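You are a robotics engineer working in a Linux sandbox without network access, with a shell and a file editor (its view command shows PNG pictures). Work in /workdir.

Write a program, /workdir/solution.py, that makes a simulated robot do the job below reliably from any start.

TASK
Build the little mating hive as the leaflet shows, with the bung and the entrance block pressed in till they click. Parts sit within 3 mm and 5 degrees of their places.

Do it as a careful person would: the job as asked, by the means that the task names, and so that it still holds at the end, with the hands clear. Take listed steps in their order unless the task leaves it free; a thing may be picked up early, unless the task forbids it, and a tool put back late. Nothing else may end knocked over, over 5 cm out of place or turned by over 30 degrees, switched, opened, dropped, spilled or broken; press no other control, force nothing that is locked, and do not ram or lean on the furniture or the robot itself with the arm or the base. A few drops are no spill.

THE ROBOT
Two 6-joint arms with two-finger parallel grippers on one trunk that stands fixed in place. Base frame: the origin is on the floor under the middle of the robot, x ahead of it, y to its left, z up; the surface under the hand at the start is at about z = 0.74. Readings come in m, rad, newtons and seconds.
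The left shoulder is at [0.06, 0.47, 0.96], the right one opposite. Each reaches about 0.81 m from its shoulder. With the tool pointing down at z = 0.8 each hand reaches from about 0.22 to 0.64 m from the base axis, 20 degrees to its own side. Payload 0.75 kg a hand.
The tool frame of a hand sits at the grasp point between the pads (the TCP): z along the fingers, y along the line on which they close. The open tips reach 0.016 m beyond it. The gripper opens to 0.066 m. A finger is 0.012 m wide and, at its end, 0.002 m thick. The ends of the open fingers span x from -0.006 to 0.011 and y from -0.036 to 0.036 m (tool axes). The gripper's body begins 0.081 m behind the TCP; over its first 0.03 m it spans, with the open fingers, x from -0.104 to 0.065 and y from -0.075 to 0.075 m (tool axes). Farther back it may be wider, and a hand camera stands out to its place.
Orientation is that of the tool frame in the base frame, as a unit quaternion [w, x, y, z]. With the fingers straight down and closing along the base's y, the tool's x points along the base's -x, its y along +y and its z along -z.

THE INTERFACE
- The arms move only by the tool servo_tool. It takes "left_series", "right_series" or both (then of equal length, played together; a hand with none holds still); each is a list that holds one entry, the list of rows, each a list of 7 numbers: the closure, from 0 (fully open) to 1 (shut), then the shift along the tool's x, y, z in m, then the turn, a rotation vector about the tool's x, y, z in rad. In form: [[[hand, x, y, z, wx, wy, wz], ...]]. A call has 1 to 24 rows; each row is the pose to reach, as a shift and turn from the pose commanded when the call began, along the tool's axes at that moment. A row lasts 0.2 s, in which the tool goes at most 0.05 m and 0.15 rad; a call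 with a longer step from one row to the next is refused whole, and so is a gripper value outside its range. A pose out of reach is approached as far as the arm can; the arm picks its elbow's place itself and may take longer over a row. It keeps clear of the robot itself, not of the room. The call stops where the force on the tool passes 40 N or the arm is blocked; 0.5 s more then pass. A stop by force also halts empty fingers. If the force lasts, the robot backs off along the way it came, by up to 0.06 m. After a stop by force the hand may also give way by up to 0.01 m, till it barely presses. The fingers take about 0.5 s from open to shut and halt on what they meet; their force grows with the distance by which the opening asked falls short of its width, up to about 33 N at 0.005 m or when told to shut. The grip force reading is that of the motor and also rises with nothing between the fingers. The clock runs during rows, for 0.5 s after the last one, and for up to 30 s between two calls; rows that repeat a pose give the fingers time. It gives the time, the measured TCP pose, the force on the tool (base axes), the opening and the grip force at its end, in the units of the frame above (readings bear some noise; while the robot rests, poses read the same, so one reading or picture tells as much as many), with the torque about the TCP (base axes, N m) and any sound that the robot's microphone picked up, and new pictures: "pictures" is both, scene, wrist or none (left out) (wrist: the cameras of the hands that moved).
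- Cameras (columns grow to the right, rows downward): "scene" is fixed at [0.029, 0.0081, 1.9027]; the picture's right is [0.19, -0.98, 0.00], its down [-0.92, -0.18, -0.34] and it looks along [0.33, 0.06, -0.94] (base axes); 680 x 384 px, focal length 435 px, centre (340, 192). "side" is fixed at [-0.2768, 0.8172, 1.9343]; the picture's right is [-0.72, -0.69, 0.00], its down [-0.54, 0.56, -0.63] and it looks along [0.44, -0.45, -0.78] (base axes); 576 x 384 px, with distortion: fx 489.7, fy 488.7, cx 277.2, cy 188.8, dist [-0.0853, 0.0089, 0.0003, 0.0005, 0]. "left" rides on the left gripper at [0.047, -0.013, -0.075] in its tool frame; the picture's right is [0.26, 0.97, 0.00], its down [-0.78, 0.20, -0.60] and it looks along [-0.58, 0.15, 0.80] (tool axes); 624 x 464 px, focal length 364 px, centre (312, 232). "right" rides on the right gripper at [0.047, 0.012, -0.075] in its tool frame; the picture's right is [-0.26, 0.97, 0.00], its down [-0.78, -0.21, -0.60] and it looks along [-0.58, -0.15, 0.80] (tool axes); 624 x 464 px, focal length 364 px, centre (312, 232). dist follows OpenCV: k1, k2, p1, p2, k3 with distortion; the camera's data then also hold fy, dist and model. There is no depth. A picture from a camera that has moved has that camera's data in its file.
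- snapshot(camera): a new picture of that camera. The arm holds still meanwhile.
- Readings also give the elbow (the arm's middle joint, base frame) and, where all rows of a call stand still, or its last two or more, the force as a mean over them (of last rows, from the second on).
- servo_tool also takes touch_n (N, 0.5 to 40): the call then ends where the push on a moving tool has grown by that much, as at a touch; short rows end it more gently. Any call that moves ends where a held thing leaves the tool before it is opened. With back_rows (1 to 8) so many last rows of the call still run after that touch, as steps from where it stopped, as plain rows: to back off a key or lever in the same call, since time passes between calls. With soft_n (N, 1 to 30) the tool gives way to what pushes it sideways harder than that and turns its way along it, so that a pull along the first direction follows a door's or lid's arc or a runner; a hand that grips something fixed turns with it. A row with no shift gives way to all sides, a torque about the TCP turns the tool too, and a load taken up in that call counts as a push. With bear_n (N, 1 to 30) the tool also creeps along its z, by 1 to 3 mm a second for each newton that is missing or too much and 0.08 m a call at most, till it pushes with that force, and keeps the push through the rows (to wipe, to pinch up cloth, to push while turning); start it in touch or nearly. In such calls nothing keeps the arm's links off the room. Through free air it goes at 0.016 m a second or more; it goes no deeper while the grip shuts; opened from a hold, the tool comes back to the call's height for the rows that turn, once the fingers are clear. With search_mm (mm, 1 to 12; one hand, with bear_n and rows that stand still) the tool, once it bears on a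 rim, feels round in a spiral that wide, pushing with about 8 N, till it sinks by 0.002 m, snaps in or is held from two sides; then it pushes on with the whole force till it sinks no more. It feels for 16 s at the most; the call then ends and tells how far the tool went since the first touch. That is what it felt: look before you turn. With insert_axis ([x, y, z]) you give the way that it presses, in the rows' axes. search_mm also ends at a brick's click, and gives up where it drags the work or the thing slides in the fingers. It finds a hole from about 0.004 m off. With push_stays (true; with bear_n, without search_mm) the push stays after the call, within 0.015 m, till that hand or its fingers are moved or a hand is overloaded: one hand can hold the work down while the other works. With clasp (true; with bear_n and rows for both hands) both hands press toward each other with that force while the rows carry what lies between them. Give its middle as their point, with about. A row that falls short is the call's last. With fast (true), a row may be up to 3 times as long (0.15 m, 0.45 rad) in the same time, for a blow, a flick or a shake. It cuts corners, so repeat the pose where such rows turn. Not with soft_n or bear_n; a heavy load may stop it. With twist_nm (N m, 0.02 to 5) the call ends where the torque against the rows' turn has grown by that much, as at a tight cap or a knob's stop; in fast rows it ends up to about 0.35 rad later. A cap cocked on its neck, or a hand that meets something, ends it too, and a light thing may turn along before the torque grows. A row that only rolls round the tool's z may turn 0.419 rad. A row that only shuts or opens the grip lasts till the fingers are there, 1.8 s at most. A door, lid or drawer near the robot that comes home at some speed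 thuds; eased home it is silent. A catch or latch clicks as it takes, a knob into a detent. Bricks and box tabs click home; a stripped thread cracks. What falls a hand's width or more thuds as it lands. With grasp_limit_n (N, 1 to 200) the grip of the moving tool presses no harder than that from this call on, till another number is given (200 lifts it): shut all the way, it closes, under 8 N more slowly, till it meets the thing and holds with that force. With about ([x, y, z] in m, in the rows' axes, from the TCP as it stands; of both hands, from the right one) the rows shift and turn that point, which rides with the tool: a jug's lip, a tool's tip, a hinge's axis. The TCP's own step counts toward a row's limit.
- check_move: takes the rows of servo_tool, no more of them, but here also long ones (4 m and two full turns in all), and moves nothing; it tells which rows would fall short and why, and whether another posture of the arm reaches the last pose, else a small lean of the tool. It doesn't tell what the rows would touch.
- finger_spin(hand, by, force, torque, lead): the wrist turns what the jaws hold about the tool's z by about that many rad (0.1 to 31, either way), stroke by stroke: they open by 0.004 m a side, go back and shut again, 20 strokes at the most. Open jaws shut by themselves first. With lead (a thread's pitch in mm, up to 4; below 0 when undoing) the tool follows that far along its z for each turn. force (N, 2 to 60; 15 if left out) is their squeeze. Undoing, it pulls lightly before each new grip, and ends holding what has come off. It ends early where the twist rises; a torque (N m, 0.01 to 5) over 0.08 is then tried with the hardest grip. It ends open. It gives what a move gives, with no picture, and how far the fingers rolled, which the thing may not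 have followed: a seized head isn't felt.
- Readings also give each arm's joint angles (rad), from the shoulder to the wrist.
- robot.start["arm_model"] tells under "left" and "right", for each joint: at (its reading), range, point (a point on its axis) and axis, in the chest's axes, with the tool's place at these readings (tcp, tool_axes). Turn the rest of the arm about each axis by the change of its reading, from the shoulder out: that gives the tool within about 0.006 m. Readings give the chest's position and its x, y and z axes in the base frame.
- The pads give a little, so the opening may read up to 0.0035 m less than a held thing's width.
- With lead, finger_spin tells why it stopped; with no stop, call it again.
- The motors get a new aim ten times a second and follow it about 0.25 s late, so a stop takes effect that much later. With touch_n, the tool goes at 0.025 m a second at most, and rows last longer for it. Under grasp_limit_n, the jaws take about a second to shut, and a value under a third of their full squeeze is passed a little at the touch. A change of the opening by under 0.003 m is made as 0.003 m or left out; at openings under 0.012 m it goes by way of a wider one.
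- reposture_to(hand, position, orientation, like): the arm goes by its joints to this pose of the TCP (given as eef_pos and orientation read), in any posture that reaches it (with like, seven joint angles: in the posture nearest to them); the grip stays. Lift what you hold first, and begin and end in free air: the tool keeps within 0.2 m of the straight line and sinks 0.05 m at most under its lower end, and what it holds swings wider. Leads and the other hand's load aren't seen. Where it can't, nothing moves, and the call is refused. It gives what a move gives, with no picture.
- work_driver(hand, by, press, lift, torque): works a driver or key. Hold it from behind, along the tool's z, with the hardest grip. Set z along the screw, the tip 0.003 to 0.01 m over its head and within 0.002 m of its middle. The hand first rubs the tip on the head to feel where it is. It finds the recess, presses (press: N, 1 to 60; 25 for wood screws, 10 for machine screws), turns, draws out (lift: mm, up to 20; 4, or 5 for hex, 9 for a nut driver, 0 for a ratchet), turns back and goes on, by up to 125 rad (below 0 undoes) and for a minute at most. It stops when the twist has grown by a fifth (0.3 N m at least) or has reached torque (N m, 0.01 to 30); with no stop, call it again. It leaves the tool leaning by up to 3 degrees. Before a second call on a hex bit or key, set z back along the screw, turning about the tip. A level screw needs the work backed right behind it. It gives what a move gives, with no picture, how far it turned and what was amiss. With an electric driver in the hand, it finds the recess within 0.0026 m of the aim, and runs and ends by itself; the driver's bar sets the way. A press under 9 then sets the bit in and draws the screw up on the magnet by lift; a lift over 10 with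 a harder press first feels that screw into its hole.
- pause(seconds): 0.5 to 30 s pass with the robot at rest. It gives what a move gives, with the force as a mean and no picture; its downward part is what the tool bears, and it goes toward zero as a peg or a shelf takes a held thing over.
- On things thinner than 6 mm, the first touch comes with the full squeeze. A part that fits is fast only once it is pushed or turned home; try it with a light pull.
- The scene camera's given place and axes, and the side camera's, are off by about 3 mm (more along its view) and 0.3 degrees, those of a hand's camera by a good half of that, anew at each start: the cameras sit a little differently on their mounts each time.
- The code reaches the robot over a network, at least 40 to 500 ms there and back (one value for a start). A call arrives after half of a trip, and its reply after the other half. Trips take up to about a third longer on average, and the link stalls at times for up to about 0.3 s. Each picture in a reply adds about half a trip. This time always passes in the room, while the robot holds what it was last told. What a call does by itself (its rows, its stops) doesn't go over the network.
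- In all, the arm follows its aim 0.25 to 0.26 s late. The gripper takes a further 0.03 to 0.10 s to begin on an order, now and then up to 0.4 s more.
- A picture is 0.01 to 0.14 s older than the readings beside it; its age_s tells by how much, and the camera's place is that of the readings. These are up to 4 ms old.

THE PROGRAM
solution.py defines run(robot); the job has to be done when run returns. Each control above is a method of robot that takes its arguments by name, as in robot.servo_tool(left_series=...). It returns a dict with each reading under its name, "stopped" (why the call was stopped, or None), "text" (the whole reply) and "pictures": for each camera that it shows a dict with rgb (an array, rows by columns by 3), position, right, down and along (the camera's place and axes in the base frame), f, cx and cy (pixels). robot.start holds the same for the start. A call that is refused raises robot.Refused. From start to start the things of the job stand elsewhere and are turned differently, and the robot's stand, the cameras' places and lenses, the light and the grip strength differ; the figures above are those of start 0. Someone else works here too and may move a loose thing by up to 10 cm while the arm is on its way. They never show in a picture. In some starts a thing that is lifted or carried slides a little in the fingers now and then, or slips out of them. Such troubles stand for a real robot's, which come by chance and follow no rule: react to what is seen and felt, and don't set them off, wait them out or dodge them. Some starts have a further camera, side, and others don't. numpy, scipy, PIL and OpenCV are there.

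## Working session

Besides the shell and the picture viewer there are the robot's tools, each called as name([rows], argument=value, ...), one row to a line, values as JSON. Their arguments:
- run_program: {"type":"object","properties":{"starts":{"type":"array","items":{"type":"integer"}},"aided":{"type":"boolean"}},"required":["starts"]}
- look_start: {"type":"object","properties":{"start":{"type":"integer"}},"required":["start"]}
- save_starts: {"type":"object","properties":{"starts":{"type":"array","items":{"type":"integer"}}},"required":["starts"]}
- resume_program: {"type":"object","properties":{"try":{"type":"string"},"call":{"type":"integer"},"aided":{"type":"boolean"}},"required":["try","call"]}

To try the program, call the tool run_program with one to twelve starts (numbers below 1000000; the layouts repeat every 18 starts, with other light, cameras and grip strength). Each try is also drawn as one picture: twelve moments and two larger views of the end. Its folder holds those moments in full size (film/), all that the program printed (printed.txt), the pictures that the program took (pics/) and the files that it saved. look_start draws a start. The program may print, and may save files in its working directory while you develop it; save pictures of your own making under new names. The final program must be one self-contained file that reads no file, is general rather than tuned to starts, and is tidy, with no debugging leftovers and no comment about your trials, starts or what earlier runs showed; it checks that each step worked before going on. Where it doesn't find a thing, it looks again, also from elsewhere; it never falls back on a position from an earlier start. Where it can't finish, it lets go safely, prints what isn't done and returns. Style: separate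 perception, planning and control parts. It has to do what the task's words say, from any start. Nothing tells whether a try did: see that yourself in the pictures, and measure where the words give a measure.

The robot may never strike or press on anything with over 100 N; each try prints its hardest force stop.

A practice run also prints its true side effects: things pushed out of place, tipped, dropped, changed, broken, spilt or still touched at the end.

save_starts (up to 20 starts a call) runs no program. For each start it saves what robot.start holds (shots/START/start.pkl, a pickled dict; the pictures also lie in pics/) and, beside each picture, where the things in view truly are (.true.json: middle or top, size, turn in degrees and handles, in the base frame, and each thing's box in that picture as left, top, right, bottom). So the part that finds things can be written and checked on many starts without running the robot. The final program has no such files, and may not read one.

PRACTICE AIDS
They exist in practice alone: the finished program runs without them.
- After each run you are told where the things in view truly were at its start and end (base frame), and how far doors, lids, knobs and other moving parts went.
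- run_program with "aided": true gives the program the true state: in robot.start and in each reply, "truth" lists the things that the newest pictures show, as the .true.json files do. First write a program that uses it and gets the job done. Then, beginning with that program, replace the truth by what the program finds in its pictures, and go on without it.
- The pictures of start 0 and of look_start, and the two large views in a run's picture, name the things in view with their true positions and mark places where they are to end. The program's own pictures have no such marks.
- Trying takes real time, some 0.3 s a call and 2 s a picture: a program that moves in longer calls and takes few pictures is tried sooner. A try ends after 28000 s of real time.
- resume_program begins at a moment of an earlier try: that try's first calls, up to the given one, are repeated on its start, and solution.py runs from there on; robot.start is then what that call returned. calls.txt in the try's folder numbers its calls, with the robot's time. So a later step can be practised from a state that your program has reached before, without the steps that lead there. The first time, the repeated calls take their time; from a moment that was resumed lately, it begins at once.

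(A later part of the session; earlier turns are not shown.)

```bash
cd /workdir; ls dev dev/src runs; wc -l dev/src/*.py; cat runs/011_start12/log.txt
```

```text
dev:
an1.py
an2.py
an3.py
an4.py
build.sh
core.py
ex1.py
ex2.py
ex3.py
exlib.py
hooks.py
kin.py
lay.py
mk.sh
pics.py
plan_test.py
s1.py
shapes.py
sol.py
src
top.py
truth.py
viz.py
zoom.py

dev/src:
10_geometry.py
20_models.py
30_perception.py
35_survey.py
40_planning.py
45_plans.py
50_control.py
60_job.py

runs:
002_start7
003_start12
004_start12
005_start12
006_start1
006_start12
007_start12
008_start12
010_start0
010_start1
010_start2
010_start3
010_start4
010_start5
010_start6
010_start7
010_start8
011_start12
  103 dev/src/10_geometry.py
  240 dev/src/20_models.py
  314 dev/src/30_perception.py
  119 dev/src/35_survey.py
  128 dev/src/40_planning.py
  329 dev/src/45_plans.py
  173 dev/src/50_control.py
  369 dev/src/60_job.py
 1775 total
0 0s  overview
5 16s  CHECKPOINT survey
5 16s  locate left floor
8 33s   FAIL floor [8] 0.37 chi 16/6 0.37x323
8 33s   fit floor [8] 0.87 chi 4/6 0.87x327
8 33s  park_part block
8 33s   locate left block
10 38s    fit block [10] 0.98 chi 8/6 0.98x32
10 38s   pick left block
12 45s    fit block [12] 0.86 chi 4/6 0.86x60
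18 53s    close err [ 0.5 -0.1  0.9 -2.6 -2.3  3.1] lean 0 q [  71   41  215    1   58 -239]
19 55s    width 46.8
22 58s    fit block [22] 0.90 chi 0/6 0.90x68
22 58s    held moved [ -0.1  -0.    0.   -2.1 -14.5  -2.2] w 46.8
22 58s   set_down left block
26 74s    fit block [26] 0.90 chi 4/6 0.90x68
26 74s    held moved [ 0.  -0.  -0.  -3.5  2.7 -2. ] w 46.8
28 78s    let_go left block
31 82s  park_part feeder
31 82s   locate left feeder
34 90s    fit feeder [34] 0.92 chi 15/6 0.92x89
34 90s   pick left feeder
38 105s    fit feeder [38] 0.80 chi 4/6 0.80x68
40 108s    close err [-0.7  0.2 -0.8 -0.6 -1.9  2.9] lean 16 q [ 130   74  122  -28  107 -192]
41 110s    width 5.1
44 112s    fit feeder [44] 0.75 chi 0/4 0.75x48
44 112s    held moved [-0.3  0.1 -0.2 -4.  -0.1  0.7] w 5.1
44 112s   set_down left feeder
45 115s    !! stopped in row 5 (left hand): the held thing left the tool; the commanded pose is now the measured one ["left joints allow a turn about the tool's z of: [1.222, -4.712]", 'stopped in row 5 (left hand): the held thing left the tool; the commanded pose is now the measured one']
45 115s    TROUBLE in set_down stopped in row 5 (left hand): the held thing left the tool; the commanded pose is now the measured one
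45 115s   TROUBLE in park_part stopped in row 5 (left hand): the held thing left the tool; the commanded pose is now the measured one
45 115s  Traceback (most recent call last):
  File "solution.py", line 1866, in run
    try: script(D.job, tag, *extra)
         ~~~~~~^^^^^^^^^^^^^^^^^^^^
  File "solution.py", line 1874, in script
    job.bring_floor(); tag='back wall'
    ~~~~~~~~~~~~~~~^^
  File "solution.py", line 1680, in bring_floor
    self.park_part(in_way[0], way)
    ~~~~~~~~~~~~~~^^^^^^^^^^^^^^^^
  File "solution.py", line 1830, in g
    try: return f(s, *a, **k)
                ~^^^^^^^^^^^^
  File "solution.py", line 1640, in park_part
    self.handling.set_down(arm, thing, at)
    ~~~~~~~~~~~~~~~~~~~~~~^^^^^^^^^^^^^^^^
  File "solution.py", line 1830, in g
    try: return f(s, *a, **k)
                ~^^^^^^^^^^^^
  File "solution.py", line 1581, in set_down
    arm.travel(arm.solve(tool(0.035)))
    ~~~~~~~~~~^^^^^^^^^^^^^^^^^^^^^^^^
  File "solution.py", line 1314, in travel
    self.follow(Room(self.world, self.hand).route(self.q, goal, self.world.random), rest=2)
    ~~~~~~~~~~~^^^^^^^^^^^^^^^^^^^^^^^^^^^^^^^^^^^^^^^^^^^^^^^^^^^^^^^^^^^^^^^^^^^^^^^^^^^^
  File "solution.py", line 1305, in follow
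    self.rig.play({self: aims + aims[-1:] * rest})
    ~~~~~~~~~~~~~^^^^^^^^^^^^^^^^^^^^^^^^^^^^^^^^^
  File "solution.py", line 1801, in play
    try: _play(s, aims, **o)
         ~~~~~^^^^^^^^^^^^^^
  File "solution.py", line 1393, in play
    raise Stopped(reply['stopped'])
sol.Stopped: stopped in row 5 (left hand): the held thing left the tool; the commanded pose is now the measured one

45 115s  CHECKPOINT crash
```

```bash
cd /workdir; cat dev/src/10_geometry.py dev/src/20_models.py
```

```text
"""Builds the little mating hive with two soft arms and their cameras.

The hive floor is drawn to a station near the left arm, which fits every part
in the leaflet's order. The right arm hands it what it cannot reach, watches
each fit from the side and backs the hive while the entrance block is pressed.

Parts of this file: geometry, models, perception, planning, control, the job.
Lengths are metres, except in the shape tables, which are millimetres.
"""
import functools
import heapq
import itertools

import cv2
import numpy as np
from scipy.spatial.transform import Rotation


# ============================================================ geometry

def pose(rotation=None, position=(0, 0, 0)):
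    """A 4x4 pose, or a stack of them."""
    rotation = np.eye(3) if rotation is None else np.asarray(rotation)
    position = np.asarray(position, float)
    out = np.zeros(np.broadcast_shapes(rotation.shape[:-2], position.shape[:-1]) + (4, 4))
    out[..., :3, :3], out[..., :3, 3], out[..., 3, 3] = rotation, position, 1
    return out


def turn(axis, angle):
    """The pose that turns about x, y or z (axis 0, 1 or 2)."""
    i, j = (axis + 1) % 3, (axis + 2) % 3
    out = np.zeros(np.shape(angle) + (4, 4))
    out[..., axis, axis] = out[..., 3, 3] = 1
    out[..., i, i] = out[..., j, j] = np.cos(angle)
    out[..., j, i] = np.sin(angle)
    out[..., i, j] = -np.sin(angle)
    return out


def shift(x=0.0, y=0.0, z=0.0):
    return pose(None, np.stack(np.broadcast_arrays(x, y, z), -1))


def mm(x=0.0, y=0.0, z=0.0):
    return shift(x / 1000, y / 1000, z / 1000)


def inverse(T):
    back = np.swapaxes(T[..., :3, :3], -1, -2)
    return pose(back, -(back @ T[..., :3, 3:])[..., 0])


def apply(T, points):
    return np.asarray(points) @ np.swapaxes(T[..., :3, :3], -1, -2) + T[..., None, :3, 3]


def from_vector(v):
    """The pose given by a shift and a rotation vector."""
    return pose(Rotation.from_rotvec(v[3:]).as_matrix(), v[:3])


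def to_vector(T):
    return np.r_[T[:3, 3], Rotation.from_matrix(T[:3, :3]).as_rotvec()]


def difference(goal, now):
    """The shift and rotation vector, in base axes, from one pose to another."""
    return to_vector(pose(goal[:3, :3] @ now[:3, :3].T, goal[:3, 3] - now[:3, 3]))


def blend(start, end, share):
    step = difference(end, start) * share
    return pose(from_vector(step)[:3, :3] @ start[:3, :3], start[:3, 3] + step[:3])


def line(start, end, step=0.01):
    """Poses from start to end, the start left out."""
    way = difference(end, start)
    count = int(max(np.linalg.norm(way[:3]), 0.15 * np.linalg.norm(way[3:])) / step) + 1
    return np.array([blend(start, end, (k + 1) / count) for k in range(count)])


def adjoint(T):
    """Carries a small motion given in the frame T into T's parent frame."""
    out = np.zeros((6, 6))
    out[:3, :3] = out[3:, 3:] = T[:3, :3]
    out[:3, 3:] = np.cross(T[:3, 3], T[:3, :3].T).T
    return out


def yaw_of(T):
    return np.arctan2(T[..., 1, 0], T[..., 0, 0])


def wrap(angle):
    return (angle + np.pi) % (2 * np.pi) - np.pi


def on_table(x, y, yaw):
    return shift(x, y, TABLE) @ turn(2, yaw)


# ============================================================ models

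TABLE = 0.74
HANDS = ('left', 'right')
DOWN = np.diag([-1.0, 1.0, -1.0, 1.0])


class Shape:
    """A part made of boxes and round pieces, with the edges a camera can see.

    boxes: (x0, x1, y0, y1, z0, z1, material); material None cuts away.
    rounds: (radius, z0, z1) about the z axis.  rings: (x, radius, z) edges.
    bulk: coarser boxes for collision tests, if the boxes are too many.
    spots: (x, y, z, material) colours seen from above, besides those of the boxes' tops.
    """

    PIECE = 12

    def __init__(self, boxes=(), rounds=(), rings=(), bulk=None, spots=(), upright_edges=True):
        spans = np.sort(np.array([b[:6] for b in boxes], float).reshape(-1, 3, 2))
        edges = self._box_edges(spans, [b[6] for b in boxes]) if boxes else []
        edges = [e for e in edges if upright_edges or e[0, 2] == e[1, 2]]
        pieces, owners = [], []
        for number, (a, b) in enumerate(edges):
            cuts = np.linspace(a, b, int(np.ceil(np.linalg.norm(b - a) / self.PIECE)) + 1)
            pieces += zip(cuts[:-1], cuts[1:])
            owners += [number] * (len(cuts) - 1)
        for number, (x, radius, z) in enumerate(rings):
            for k, a in enumerate(np.arange(16) * np.pi / 8):
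                middle = np.array([x + radius * np.cos(a), radius * np.sin(a), z])
                half = np.array([-np.sin(a), np.cos(a), 0]) * radius * 0.15
                pieces.append((middle - half, middle + half))
                owners.append(len(edges) + 4 * number + k // 4)
        self.pieces, self.owners = np.array(pieces) / 1000, np.array(owners)
        self.solids = spans[[b[6] is not None for b in boxes]] / 1000
        self.rounds = np.array(rounds, float).reshape(-1, 3) / 1000
        self.bulk = self.solids if bulk is None else np.sort(np.reshape(bulk, (-1, 3, 2))) / 1000
        self.bounds = np.stack([self.bulk[..., 0].min(0), self.bulk[..., 1].max(0)], -1)
        self.skin = skin(self.bulk)
        spots = list(spots)
        for (xs, ys, zs), box in zip(spans, boxes):
            across = [np.linspace(*s, 2 * int(np.ptp(s) ** 0.5 / 4 + 1) + 1)[1::2] for s in (xs, ys)]
            spots += [(x, y, zs[1], box[6]) for x, y in itertools.product(*across) if box[6]]
        self.spots, self.materials = np.array([s[:3] for s in spots]) / 1000, [s[3] for s in spots]

    @staticmethod
    def _box_edges(spans, materials):
        """Edges of the union of the boxes, and seams between materials."""
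        grid = [np.unique(spans[:, a]) for a in range(3)]
        names = [None] + sorted({m for m in materials if m})
        cells = np.zeros([len(g) + 1 for g in grid], int)
        for span, material in zip(spans, materials):
            where = tuple(slice(*(np.searchsorted(grid[a], span[a]) + 1)) for a in range(3))
            cells[where] = names.index(material)
        edges = []
        for axis in range(3):
            u, v = [k for k in range(3) if k != axis]
            c = cells.transpose(u, v, axis)
            a, b, d, e = c[:-1, :-1], c[1:, :-1], c[1:, 1:], c[:-1, 1:]
            flat = ((a == b) & (d == e)) | ((a == e) & (b == d))
            kind = (~flat & (a * b * d * e == 0)) * (1 + a + 8 * b + 64 * d + 512 * e)
            for i, j in zip(*np.nonzero(kind.any(2))):
                breaks = np.nonzero(np.diff(kind[i, j]))[0]
                for k0, k1 in zip(breaks[:-1], breaks[1:]):
                    if kind[i, j, k0 + 1]:
                        edge = np.zeros((2, 3))
                        edge[:, u], edge[:, v] = grid[u][i], grid[v][j]
                        edge[:, axis] = grid[axis][[k0, k1]]
                        edges.append(edge)
        return edges


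def skin(boxes, step=0.024):
    """Points spread over the faces of some boxes."""
    points = []
    for box in boxes:
        axes = [np.linspace(low, high, int((high - low) / step) + 2) for low, high in box]
        grid = np.stack(np.meshgrid(*axes), -1).reshape(-1, 3)
        points.append(grid[((grid == box[:, 0]) | (grid == box[:, 1])).any(1)])
    return np.concatenate(points)


CORNERS = list(itertools.product((-1, 1), (-1, 1)))


def floor_shape():
    base = [(-125, 125, -78, 78, 0, 15, 'pine'), (-55, 55, -108, -78, 0, 14, 'yellow')]
    post = [(99, 120.1, 51.7, 72.9), (94, 99, 64.9, 72.9), (112.1, 120.1, 46.8, 51.7),
            (94, 101.9, 46.8, 51.7), (94, 99, 51.7, 54.7)]
    posts = [(i * a, i * b, j * c, j * d, 15, 140, 'beech')
             for i, j in CORNERS for a, b, c, d in post]
    bulk = [b[:6] for b in base] + [(i * 94, i * 120, j * 47, j * 73, 15, 140) for i, j in CORNERS]
    return Shape(base + posts, bulk=bulk)


def long_wall_shape(inward, paint, cuts=()):
    y0, y1 = inward * 4.5, inward * 12.5
    teeth = [(-92, -87), (-69.3, -53.9), (-36.3, -20.9), (-3.3, 12.3), (29.8, 40.2), (53.9, 59)]
    boxes = [(-98, 98, -4.5, 4.5, 0, 100, paint), (-92, 59, y0, y1, 72, 84, 'beech')]
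    boxes += [(a, b, y0, y1, 84, 89.7, 'beech') for a, b in teeth]
    return Shape(boxes + list(cuts), bulk=[boxes[0][:6], (-92, 59, y0, y1, 72, 90)])


def rack_shape():
    rails = [(-121, 121, y + s * 5.5, y + s * 14.7, 8, 22, 'grey')
             for y in (-56, 0, 56) for s in (-1, 1)]
    return Shape([(-122, 122, -74, 74, 0, 8, 'grey')] + rails, bulk=[(-122, 122, -74, 74, 0, 22)])


def holder_shape():
    rails = [(-118, 118, s * 47, s * 58, 85, 96, 'grey') for s in (-1, 1)]
    legs = [(i * 107, i * 118, j * 47, j * 58, 6, 85, 'grey') for i, j in CORNERS]
    return Shape([(-118, 118, -58, 58, 0, 6, 'grey')] + rails + legs)


def frame_shape():
    top = (-8, 8, -54, 54, -14, 0, 'beech')
    bars = [(-8, 8, s * 37, s * 44, -90, -14, 'beech') for s in (-1, 1)]
    bars += [(-8, 8, -44, 44, -90, -83, 'beech'), (-1.5, 1.5, -37, 37, -83, -14, 'wax')]
    return Shape([top] + bars, bulk=[top[:6], (-8, 8, -44, 44, -90, -14)])


SHAPES = {
    'floor': floor_shape(),
    'rack': rack_shape(),
    'holder': holder_shape(),
    'back wall': long_wall_shape(-1, 'blue'),
    'front wall': long_wall_shape(1, 'yellow'),
    'end wall': Shape([(-51, 51, -4.5, 4.5, 0, 100, 'white')]),
    'block': Shape([(-24, 24, -16, 0, 0, 16, 'red'), (-19.7, 19.7, 0, 9, 4, 12.2, 'pine')]),
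    'feeder': Shape([(-20, 20, -44, 44, 0, 80, 'green'), (-17.7, 17.7, -41.7, 41.7, 30, 80, None),
                     (-17, 17, -3, 3, 30, 96, 'green')], upright_edges=False,
                    spots=[(15 * i, 39 * j, z, 'green') for i, j in CORNERS for z in (0, 80)]),
    'excluder': Shape([(-6, 6, -54, 54, -14, 0, 'white'), (-2, 2, -46, 46, -97, -14, 'steel')]),
    'frame': frame_shape(),
    'crown': Shape([(-111, 111, -45.5, 45.5, 0, 8, 'pine'), (-92.5, 92.5, -64, 64, 0, 8, 'pine'),
                    (-38.5, 38.5, -8.6, 8.6, 8, 22, 'beech')],
                   rings=[(78, 12.4, 8)], spots=[(78, 0, 8, 'shade')]),
    'bung': Shape(rounds=[(15.6, 7.6, 19.4), (13.6, 19.4, 21.4), (11.8, 0, 7.6)],
                  rings=[(0, 13.8, 21.5), (0, 15.75, 19.5), (0, 15.75, 7.5)],
                  bulk=[(-14, 14, -14, 14, 0, 21.5)],
                  spots=[(6 * i, 6 * j, 21.5, 'brown') for i, j in CORNERS]),
    'roof': Shape([(-128.5, 128.5, -81.5, 81.5, 0, 28.7, 'red'),
                   (-109.5, 109.5, -9.4, 9.4, 28.7, 46, 'red')]),
}

# The leaflet's steps: name, shape, and place on the floor (x to the right, y to the back).
QUARTER = turn(2, np.pi / 2)
LEAFLET = [
    ('back wall', 'back wall', mm(0, 59.8, 15)),
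    ('left wall', 'end wall', mm(-107, 0, 15) @ QUARTER),
    ('right wall', 'end wall', mm(107, 0, 15) @ QUARTER),
    ('front wall', 'front wall', mm(0, -59.8, 15)),
    ('block', 'block', mm(0, -64.3, 15)),
    ('feeder', 'feeder', mm(78.5, 0, 15)),
    ('excluder', 'excluder', mm(47, 0, 113)),
    ('frame 1', 'frame', mm(-78, 0, 113)),
    ('frame 2', 'frame', mm(-45, 0, 113)),
    ('frame 3', 'frame', mm(-12, 0, 113)),
    ('frame 4', 'frame', mm(21, 0, 113)),
    ('crown', 'crown', mm(0, 0, 115)),
    ('bung', 'bung', mm(78, 0, 115.5)),
    ('roof', 'roof', mm(0, 0, 120)),
]
PLACES = {name: place for name, _, place in LEAFLET}

# The slots of the two stands in which parts are delivered.
SLOTS = {
    'back wall': ('rack', mm(0, 56, 8)),
    'front wall': ('rack', mm(0, 0, 8)),
    'left wall': ('rack', mm(-68, -56, 8)),
    'right wall': ('rack', mm(68, -56, 8)),
    'excluder': ('holder', mm(94, 0, 110)),
    'frame 1': ('holder', mm(47, 0, 110)),
    'frame 2': ('holder', mm(0, 0, 110)),
    'frame 3': ('holder', mm(-47, 0, 110)),
    'frame 4': ('holder', mm(-94, 0, 110)),
}

# The gripper in its tool frame: a finger is a stack of (z0, z1, x0, x1, thickness).
FULL_OPENING = 0.066
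FINGER = np.array([(6, 16, -4, 9, 5), (-4, 6, -9, 12, 8), (-16, -4, -14, 16, 13),
                   (-30, -16, -21, 23, 19), (-52, -30, -30, 31, 25), (-76, -52, -23, 23, 25)]) / 1000
HAND_BOXES = np.array([(-26, 26, -76, 76, -102, -76), (44, 68, -26, 26, -90, -62),
                       (-108, -45, -30, 30, -138, -93), (-45, 45, -26, 26, -135, -84),
                       (-32, 32, -32, 32, -200, -135)]).reshape(-1, 3, 2) / 1000


def gripper_boxes(opening):
    fingers = [[(x0, x1), sorted((s * opening / 2, s * (opening / 2 + thickness))), (z0, z1)]
               for s in (-1, 1) for z0, z1, x0, x1, thickness in FINGER]
    return np.concatenate([fingers, HAND_BOXES])


class Kinematics:
    """Forward and inverse kinematics of one arm, for single poses or stacks."""

    UPPER, FORE, HAND = (0.0596, 0.3), 0.3, 0.1997
    LOW = np.array([-2.9, -1.7, 0.3, -2.85, 0.05, -2.85])
    HIGH = np.array([2.9, 1.15, 2.95, 2.85, 2.1, 2.85])

    def __init__(self, hand):
        self.sign = -1 if hand == 'left' else 1
        self.shoulder = np.array([0.06, -0.47 * self.sign, 0.96])

    def frames(self, q):
        """The frames of the six joints and of the tool."""
        q = np.moveaxis(np.asarray(q, float), -1, 0)
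        links = [turn(2, self.sign * q[0]), turn(1, q[1]),
                 shift(self.UPPER[0], 0, self.UPPER[1]) @ turn(1, q[2]), turn(2, self.sign * q[3]),
                 shift(z=self.FORE) @ turn(1, q[4]), turn(2, self.sign * q[5]), shift(z=self.HAND)]
        return list(itertools.accumulate(links, np.matmul, initial=shift(*self.shoulder)))[1:]

    def forward(self, q):
        return self.frames(q)[-1]

    def jacobian(self, q, at=None):
        """The motion of a point on the hand, the TCP if left out, for each joint."""
        frames = self.frames(q)
        at = frames[-1][:3, 3] if at is None else at
        axes = [f[:3, k] * (self.sign if k == 2 else 1) for f, k in zip(frames, (2, 1, 1, 2, 1, 2))]
        return np.array([np.r_[np.cross(a, at - f[:3, 3]), a] for a, f in zip(axes, frames)]).T

    def inverse(self, T):
        """Joint angles for tool poses; NaN where the arm doesn't reach."""
        x, y, z = np.moveaxis(T[..., :3, 3] - self.HAND * T[..., :3, 2] - self.shoulder, -1, 0)
        upper, bend = np.hypot(*self.UPPER), np.arctan2(*self.UPPER)
        cosine = (x * x + y * y + z * z - upper ** 2 - self.FORE ** 2) / (2 * upper * self.FORE)
        elbow = np.arccos(np.clip(cosine, -1, 1))
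        lift = np.arctan2(np.hypot(x, y), z) - np.arctan2(self.FORE * np.sin(elbow),
                                                          upper + self.FORE * np.cos(elbow))
        waist = np.arctan2(y, x)
        M = np.swapaxes(turn(2, waist) @ turn(1, lift + elbow), -1, -2) @ T
        q = np.stack([self.sign * waist, lift - bend, elbow + bend,
                      self.sign * np.arctan2(M[..., 1, 2], M[..., 0, 2]),
                      np.arccos(np.clip(M[..., 2, 2], -1, 1)),
                      self.sign * np.arctan2(M[..., 2, 1], -M[..., 2, 0])], -1)
        return np.where(((q > self.LOW) & (q < self.HIGH)).all(-1, keepdims=True), q, np.nan)
```

```bash
cd /workdir; cat dev/src/30_perception.py dev/src/35_survey.py
```

```text
# ============================================================ perception

class Thing:
    """A part or stand. It rests on the table (parent None), on a thing, or in a hand."""

    def __init__(self, name, kind, states):
        self.name, self.kind, self.shape, self.states = name, kind, SHAPES[kind], states
        self.parent = self.local = None


class Hand:
    """An arm as the cameras know it.

    Its true joint angles are the readings plus a lasting offset and a part
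    that drifts with the posture; its camera sits slightly off its mount.
    """

    def __init__(self, name, offset, drift, mount):
        self.name, self.kin = name, Kinematics(name)
        self.offset, self.drift, self.mount = offset, drift, mount
        self.q = self.q_seen = self.camera = None
        self.opening = FULL_OPENING


class Picture:
    def __init__(self, data, hand=None):
        self.hand, self.rgb, self.focal = hand, data['rgb'], data['f']
        axes = Rotation.from_matrix(np.array([data['right'], data['down'], data['along']]).T)
        self.given = pose(axes.as_matrix(), data['position'])
        self.centre = np.array([data['cx'], data['cy']]) - 0.5
        self.size = np.array(self.rgb.shape[1::-1])
        image = cv2.GaussianBlur(self.rgb.astype('f4'), (0, 0), 0.6)
        self.image = 2 * image - image.mean(2, keepdims=True)

    def project(self, camera, points):
        seen = apply(inverse(camera), points)
        return seen[..., :2] / np.maximum(seen[..., 2:], 1e-3) * self.focal + self.centre, seen

    def edge_peaks(self, pixels, halves, reach, count):
        """The strongest edges across each piece of outline: normals, distances, strengths."""
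        normals = halves[:, ::-1] * [-1, 1] / np.linalg.norm(halves, axis=1)[:, None]
        steps = np.arange(-reach - 1.5, reach + 1.6, 0.5)
        grid = (pixels[:, None, None] + np.linspace(-1, 1, 5)[:, None, None] * halves[:, None, None]
                + steps[:, None] * normals[:, None, None]).reshape(-1, len(steps), 2).astype('f4')
        strips = cv2.remap(self.image, grid, None, cv2.INTER_CUBIC, borderMode=cv2.BORDER_REPLICATE)
        strips = strips.reshape(len(pixels), 5, len(steps), 3)
        slopes = strips[:, :, 2:] - strips[:, :, :-2]
        slope = np.linalg.norm(slopes.mean(1), axis=2)
        level = slope / (np.linalg.norm(slopes, axis=3).mean(1) + 1e-3)
        before, here, after = slope[:, :-2], slope[:, 1:-1], slope[:, 2:]
        strength = (here > before) * (here >= after) * here ** 2 / (here ** 2 + 25) * level[:, 1:-1] ** 4
        where = steps[2:-2] + 0.25 * (before - after) / np.minimum(before - 2 * here + after, -1e-6)
        best = np.argsort(-strength * (1 - 0.5 * np.abs(steps[2:-2]) / reach), axis=1)[:, :count]
        return normals, np.take_along_axis(where, best, 1), np.take_along_axis(strength, best, 1)


def crosses_boxes(eye, rays, boxes):
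    """For each ray from the eye: does it pass through one of the boxes before its end?"""
    t = (boxes - eye[:, None])[None] / np.where(np.abs(rays) < 1e-9, 1e-9, rays)[:, None, :, None]
    enter = np.minimum(t[..., 0], t[..., 1]).max(2)
    leave = np.maximum(t[..., 0], t[..., 1]).min(2)
    return ((enter < leave) & (enter < 1) & (leave > 0)).any(1)


def crosses_rounds(eye, rays, rounds):
    hit = np.zeros(len(rays), bool)
    a, b = (rays[:, :2] ** 2).sum(1), rays[:, :2] @ eye[:2]
    for radius, *heights in rounds:
        root = np.sqrt(np.maximum(b * b - a * (eye[:2] @ eye[:2] - radius ** 2), 0))
        t = np.sort((heights - eye[2]) / (rays[:, 2:] + 1e-9))
        enter = np.maximum((-b - root) / a, t[:, 0])
        hit |= (enter < np.minimum((root - b) / a, t[:, 1])) & (enter < 1)
    return hit


class World:
    """One Kalman filter over the poses of all things and the errors of both arms."""

    OFFSET = np.array([0.02, 0.015, 0.02, 0.035, 0.025, 0.04])
    DRIFT = np.array([0.002, 0.003, 0.004, 0.004, 0.005, 0.004])
    MOUNT = np.array([0.0015, 0.0015, 0.002, 0.003, 0.003, 0.003])
    ACCEPT = 0.7

    def __init__(self):
        blocks = (slice(k, k + 6) for k in itertools.count(0, 6))
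        kinds = [(k, k) for k in ('floor', 'rack', 'holder')] + [step[:2] for step in LEAFLET]
        self.things = {name: Thing(name, kind, next(blocks)) for name, kind in kinds}
        self.hands = {name: Hand(name, *itertools.islice(blocks, 3)) for name in HANDS}
        self.x = np.zeros(next(blocks).start)
        self.P = np.zeros((len(self.x), len(self.x)))
        self.random = np.random.default_rng(0)
        self.keep_out, self.front_edge, self.left_edge = [], None, None
        for hand in self.hands.values():
            for states, spread in ((hand.offset, self.OFFSET), (hand.drift, self.DRIFT),
                                   (hand.mount, self.MOUNT)):
                self.P[states, states] = np.diag(spread ** 2)

    def __getitem__(self, name):
        return self.things[name]

    def other(self, hand):
        return self.hands[HANDS[1 - HANDS.index(hand.name)]]

    def known(self):
        return [thing for thing in self.things.values() if thing.local is not None]

    def lying(self):
        return [thing for thing in self.known() if thing.parent is None]

    def riders(self, body):
        """Everything that rests on a thing or is held in a hand."""
        near = [thing for thing in self.known() if thing.parent is body]
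        return near + [rider for thing in near for rider in self.riders(thing)]

    def correction(self, hand, x=None):
        x = self.x if x is None else x
        return x[hand.offset] + x[hand.drift]

    def joints(self, hand, x=None):
        return hand.q + self.correction(hand, x)

    def pose(self, body, x=None):
        x = self.x if x is None else x
        if body is None:
            return np.eye(4)
        if isinstance(body, Hand):
            return body.kin.forward(self.joints(body, x))
        return self.pose(body.parent, x) @ body.local @ from_vector(x[body.states])

    def relative(self, body, frame):
        return inverse(self.pose(frame)) @ self.pose(body)

    def camera(self, picture, x=None):
        x, hand = self.x if x is None else x, picture.hand
        if hand is None:
            return picture.given
        return self.pose(hand, x) @ hand.camera @ from_vector(x[hand.mount])

    def put(self, thing, parent, local, spread, about=np.eye(4)):
        """Starts afresh on a thing's pose; the spread is meant in its frame `about`."""
        thing.parent, thing.local = parent, local
        self.x[thing.states] = self.P[thing.states] = self.P[:, thing.states] = 0
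        self.doubt(thing, spread, about)

    def doubt(self, thing, spread, about=np.eye(4)):
        root = adjoint(about) * spread
        self.P[thing.states, thing.states] += root @ root.T

    def age(self, hand):
        """Lets the drifting part of an arm's error change with the way it has gone."""
        if hand.q_seen is not None:
            keep = np.exp(-np.linalg.norm(hand.q - hand.q_seen) / 2)
            self.x[hand.drift] *= keep
            self.P[hand.drift] *= keep
            self.P[:, hand.drift] *= keep
            self.P[hand.drift, hand.drift] += np.diag((1 - keep ** 2) * self.DRIFT ** 2 + 0.0004 ** 2)
        hand.q_seen = hand.q

    def _motion(self, body, x):
        """How each state moves a body: a 6 x N matrix of small motions in the base frame."""
        if isinstance(body, Thing):
            motion = self._motion(body.parent, x)
            motion[:, body.states] = adjoint(self.pose(body, x))
            return motion
        motion = np.zeros((6, len(x)))
        if body is not None:
            jacobian = body.kin.jacobian(self.joints(body, x), np.zeros(3))
            motion[:, body.offset] = motion[:, body.drift] = jacobian
        return motion

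    def hidden(self, eye, points, x):
        hidden = np.zeros(len(points), bool)
        for body in self.known() + list(self.hands.values()):
            back = inverse(self.pose(body, x))
            start = apply(back, [eye])[0]
            rays = apply(back, points) - start
            if isinstance(body, Hand):
                boxes = gripper_boxes(body.opening) + np.array([0.002, 0.0005, 0.002])[:, None] * [-1, 1]
                boxes = boxes[((start < boxes[..., 0]) | (start > boxes[..., 1])).any(1)]
                hidden |= crosses_boxes(start, rays, boxes)
                continue
            near = ~hidden & crosses_boxes(start, rays, body.shape.bounds[None] + [-0.002, 0.002])
            if near.any():
                hidden[near] = (crosses_boxes(start, rays[near], body.shape.solids + [8e-5, -8e-5])
                                | crosses_rounds(start, rays[near], body.shape.rounds))
        return hidden

    def outline(self, thing, picture, x):
        """The visible pieces of a thing's edges: middles, half lengths, and their edges' numbers."""
        camera = self.camera(picture, x)
        ends = apply(self.pose(thing, x), thing.shape.pieces)
        pixels, seen = picture.project(camera, ends)
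        length = np.linalg.norm(pixels[:, 1] - pixels[:, 0], axis=1) * (seen[..., 2].min(1) > 0.02)
        counts = np.clip(np.round(length / 14), length > 2.5, 6).astype(int)
        piece = np.repeat(np.arange(len(ends)), counts)
        share = (np.arange(len(piece)) - (np.cumsum(counts) - counts)[piece] + 0.5) / counts[piece]
        along = ends[piece, 1] - ends[piece, 0]
        middles, halves = ends[piece, 0] + along * share[:, None], along * 0.35 / counts[piece, None]
        pixels = picture.project(camera, middles)[0]
        keep = ((pixels > 4) & (pixels < picture.size - 5)).all(1)
        if keep.any():
            tips = np.concatenate([(middles + halves)[keep], (middles - halves)[keep]])
            keep[keep] = ~self.hidden(camera[:3, 3], tips, x).reshape(2, -1).any(0)
        return middles[keep], halves[keep], thing.shape.owners[piece[keep]]

    def _measure(self, things, pictures, x, reach, count):
        """Edges found near the outlines at the state x, and how the states move the outlines."""
        rows = []
        for picture in pictures:
            camera = self.camera(picture, x)
            own = self._motion(picture.hand, x)
            if picture.hand:
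                own[:, picture.hand.mount] = adjoint(camera)
            for number, thing in enumerate(things):
                middles, halves, owners = self.outline(thing, picture, x)
                if not len(middles):
                    continue
                pixels, seen = picture.project(camera, middles)
                tangents = picture.project(camera, middles + halves)[0] - pixels
                normals, where, strength = picture.edge_peaks(pixels, tangents, reach, count)
                pull = np.c_[normals, -(normals * seen[:, :2]).sum(1) / seen[:, 2]]
                pull = pull * picture.focal / seen[:, 2:] @ camera[:3, :3].T
                slopes = np.c_[pull, np.cross(middles, pull)] @ (self._motion(thing, x) - own)
                weight = 1 / (1 + np.bincount(owners)[owners] / 6)
                rows.append((slopes, where, strength, weight, np.full(len(middles), number)))
        return [np.concatenate(column) for column in zip(*rows)]

    def fit(self, things, pictures):
        """Fits the things' edges to the pictures and returns the share of them that match, or 0.

        Many guesses drawn from the filter's doubt are improved side by side; the filter
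        takes up the best one if it matches well, and if the first thing alone does too.
        """
        self.report = 'unseen'
        values, vectors = np.linalg.eigh(self.P)
        root = vectors[:, values > 1e-13] * np.sqrt(values[values > 1e-13])
        z = np.zeros(root.shape[1])
        reach = 4
        for stage in range(5):
            data = self._measure(things, pictures, self.x + root @ z, reach, 2 + reach // 4)
            if not data or len(data[0]) < 10:
                return 0.0
            slopes, where, strength, weight, number = data
            slopes = slopes @ root
            if stage == 0:
                doubt = np.percentile(np.linalg.norm(slopes, axis=1), 75)
                reach = int(np.clip(2.5 * doubt + 4, 4, 45))
                if reach > 6:
                    continue
            gains, basis = np.linalg.eigh(slopes.T @ (slopes * weight[:, None]))
            basis = basis[:, gains > 0.02][:, -24:]
            guesses = (z @ basis)[None]
            if stage < 2 and reach > 4:
                drawn = self.random.normal(size=(4 * reach, basis.shape[1]))
                guesses = np.r_[guesses, drawn]
            best, information, hits = settle(slopes @ basis, where + (slopes @ z)[:, None], strength,
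                                              weight, guesses, min(reach / 4, 4))
            moved = np.percentile(np.abs(slopes @ (basis @ best - z)), 90)
            z, reach = basis @ best, 8 if moved > 4 else 4
            if moved < 0.5:
                break
        first = weight * (number == 0)
        match = min(hits @ weight / weight.sum(), hits @ first / (first.sum() + 0.5) + 0.05)
        self.report = f'{match:.2f} chi {best @ best:.0f}/{len(best)} ' + ' '.join(
            f'{(hits * weight)[number == k].sum() / weight[number == k].sum():.2f}x{(number == k).sum()}' for k in np.unique(number))
        if match < self.ACCEPT or best @ best > 25 + 3 * len(best):
            return 0.0
        spread = root @ basis
        self.x = self.x + root @ z
        self.P = self.P - spread @ (np.eye(len(best)) - np.linalg.inv(information)) @ spread.T
        return match

    def search(self, things, pictures, parent, guesses, spread, about=np.eye(4)):
        """Tries the first of the things at several poses and keeps the best fit, if there is one."""
        thing = things[0]
        start = best = 0.0, self.x, self.P, thing.parent, thing.local
        for local in guesses:
            self.x, self.P = start[1].copy(), start[2].copy()
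            self.put(thing, parent, local, spread, about)
            match = self.fit(things, pictures)
            if match > best[0]:
                best = match, self.x, self.P, parent, local
            if match > 0.88:
                break
        match, self.x, self.P, thing.parent, thing.local = best
        return match

    def spread(self, body, frame, point=np.eye(4)):
        """How unsure the pose of a frame on one body is against another, in that frame's axes."""
        motion = adjoint(inverse(self.pose(body) @ point)) @ (self._motion(body, self.x) - self._motion(frame, self.x))
        return np.sqrt(np.abs(np.diag(motion @ self.P @ motion.T)))


def settle(slopes, where, strength, weight, guesses, blur, noise=0.35):
    """Draws each guess toward the edges near it, ever more narrowly, and keeps the best.

    The guesses are in units of their prior spread. Returns the best one, its
    information matrix, and how well it lays each piece of outline on an edge.
    """
    unit = np.eye(slopes.shape[1])
    outer = (slopes[:, :, None] * slopes[:, None]).reshape(len(slopes), -1)
    for width in np.r_[np.geomspace(max(blur, 1), 0.5, 7), 0.5, 0.5]:
        near = strength * np.exp(-0.5 * ((where - (guesses @ slopes.T)[..., None]) / width) ** 2)
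        total = near.sum(2)
        share = weight / (total + 0.15) / max(noise, 0.7 * width) ** 2
        score = np.log1p(total / 0.15) @ weight - 0.5 * (guesses ** 2).sum(1)
        information = ((total * share) @ outer).reshape(-1, *unit.shape) + unit
        pull = ((near * where).sum(2) * share) @ slopes
        order = np.argsort(-score)[:max(1, int(0.7 * len(score)))]
        guesses = np.linalg.solve(information[order], pull[order, :, None])[..., 0]
    best = order[0]
    return guesses[0], information[best], np.minimum(2 * total[best], 1)


# Each material's red, green and blue as a multiple of the table's.
COLOURS = {'pine': (1.18, 1.21, 1.17), 'beech': (1.41, 1.47, 1.5), 'yellow': (1.27, 1.38, 0.89),
           'red': (0.99, 0.68, 0.77), 'green': (0.34, 0.67, 0.53), 'blue': (0.79, 1.14, 1.51),
           'white': (1.44, 1.74, 2.08), 'brown': (0.69, 0.66, 0.76), 'shade': (0.77, 0.77, 0.8),
           'grey': (1.09, 1.16, 1.24)}


def tones(rgb):
    """Brightness, redness and yellowness on a log scale."""
    axes = np.array([(1 / 3, 1 / 3, 1 / 3), (3, -3, 0), (0, 3, -3)], 'f4')
    return np.log(np.minimum(rgb, 255, dtype='f4') + 10) @ axes.T


class Template:
    """What shows of a thing and its riders from above: spots of colour and level edges."""

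    def __init__(self, world, thing):
        group = [(thing.shape, np.eye(4))]
        group += [(rider.shape, world.relative(rider, thing)) for rider in world.riders(thing)]

        def shows(points, covers):
            clear, eye = np.ones(len(points), bool), np.array([0, 0, 50.0])
            for shape, at in covers:
                clear &= ~crosses_boxes(eye, apply(inverse(at), points) - eye, shape.solids + [5e-4, -5e-4])
            return clear

        spots = np.concatenate([apply(at, shape.spots) for shape, at in group])
        materials = np.concatenate([shape.materials for shape, _ in group])
        keep = shows(spots, group[1:]) & np.isin(materials, list(COLOURS))
        self.spots, self.materials = spots[keep], materials[keep]
        kinds, index, counts = np.unique(self.materials, return_inverse=True, return_counts=True)
        self.weights = 1 / counts[index] / len(kinds)

        ends = np.concatenate([apply(at, shape.pieces) for shape, at in group])
        middles, along = ends.mean(1), ends[:, 1] - ends[:, 0]
        on_top = np.abs(middles[:, 2:] - self.spots[:, 2]).min(1) < 0.003
        lengths = np.cumsum(np.hypot(*along.T[:2]) * on_top * shows(middles, group))
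        chosen = np.searchsorted(lengths, (np.arange(96) + 0.5) / 96 * lengths[-1])
        self.edges, self.headings = middles[chosen], np.arctan2(*along[chosen].T[1::-1])
        self.radius = np.hypot(*self.edges.T[:2]).max()


class Survey:
    """A picture laid out over the table's plan, to find things wherever they lie."""

    CELL, BORDER = 0.003, 56
    ZONE = np.array([(0.2, 0.74), (-0.46, 0.68)])

    def __init__(self, picture, camera):
        self.picture, self.camera = picture, camera
        self.xs, self.ys = (np.arange(low / self.CELL - self.BORDER, high / self.CELL + self.BORDER) * self.CELL
                            for low, high in self.ZONE)
        self.inner = (slice(self.BORDER, -self.BORDER),) * 2
        self.image = picture.rgb.astype('f4')
        coarser = self.CELL * picture.focal / (camera[2, 3] - TABLE)
        if coarser > 1.5:
            self.image = cv2.GaussianBlur(self.image, (0, 0), 0.4 * coarser)
        self.maps = {}
        colours, seen = self._layer(0.0)
        middle = (slice(self.BORDER + 40, -self.BORDER - 10), slice(self.BORDER + 30, -self.BORDER - 20))
        self.table = np.median(colours[middle][seen[middle]] if seen[middle].any() else colours[0], axis=0)

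    def _layer(self, height):
        grid = np.stack(np.broadcast_arrays(self.xs[:, None], self.ys, TABLE + height), -1)
        pixels = self.picture.project(self.camera, grid)[0].astype('f4')
        seen = ((pixels > 1) & (pixels < self.picture.size - 2)).all(-1)
        return cv2.remap(self.image, np.clip(pixels, -9, 9999), None, cv2.INTER_LINEAR), seen

    def _map(self, height, material=None):
        """How like a material each cell is; with none, its edge's doubled heading as a complex number."""
        key = round(height / 0.004), material
        if key not in self.maps:
            colours, seen = self._layer(0.004 * key[0])
            colours = tones(colours)
            if material:
                colour = tones((self.table + 10) * COLOURS[material] - 10)
                spread = 0.3 * ((colour - tones(self.table)) ** 2).sum() + 0.02
                values = np.exp(-((colours - colour) ** 2).sum(-1) / spread)
            else:
                gx, gy = (cv2.Sobel(colours, -1, *order, scale=1 / 4) for order in ((0, 1), (1, 0)))
                values = ((gy - 1j * gx) ** 2).sum(-1) / ((gx ** 2 + gy ** 2).sum(-1) + 0.025)
            self.maps[key] = values * seen
        return self.maps[key]

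    def table_edges(self, near, left):
        """The table's front x and left y, looking outward from those that it is known to reach."""
        colours, seen = self._layer(0.0)
        unlike = np.linalg.norm(tones(colours) - tones(self.table), axis=2) + ~seen
        i, j = np.searchsorted(self.xs, near), np.searchsorted(self.ys, left)
        edges = []
        for lines in (unlike[i::-1, self.BORDER + 20:j], unlike[i:i + 70, j:].T):
            off = np.percentile(lines, 35, axis=1) > 0.24
            edges.append(self.CELL * max(np.argmax(np.r_[off[:-2] & off[1:-1] & off[2:], True]) - 2, 0))
        return near - edges[0], left + edges[1]

    def find(self, template, allowed):
        """The best score and pose for a template, its origin where `allowed(points)` says it may be."""
        rows, columns = len(self.xs) - 2 * self.BORDER, len(self.ys) - 2 * self.BORDER
        places = np.stack(np.broadcast_arrays(self.xs[:, None], self.ys, TABLE), -1)[self.inner]
        barred = np.where(allowed(places), 0, -9).astype('f4')
        spots = [self._map(z, m) * np.float32(0.5 * w)
                 for z, m, w in zip(template.spots[:, 2], template.materials, template.weights)]
        edges = [self._map(z) for z in template.edges[:, 2]]
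        best = (-np.inf, None)
        for yaw in np.linspace(-np.pi, np.pi, int(max(1200 * template.radius, 48)), endpoint=False):
            cells = [np.round(apply(turn(2, yaw), points)[:, :2] / self.CELL).astype(int) + self.BORDER
                     for points in (template.spots, template.edges)]
            score = barred.copy()
            for values, (i, j) in zip(spots, cells[0]):
                score += values[i:i + rows, j:j + columns]
            a, b = np.nonzero(score > max(0.6 * score.max(), best[0] - 0.5))
            score = score[a, b]
            for values, (i, j), heading in zip(edges, cells[1], template.headings):
                score += 0.5 / len(edges) * (values[a + i, b + j] * np.exp(-2j * (heading + yaw))).real
            if len(score) and score.max() > best[0]:
                best = score.max(), on_table(*places[a, b][score.argmax(), :2], yaw)
        return best
```

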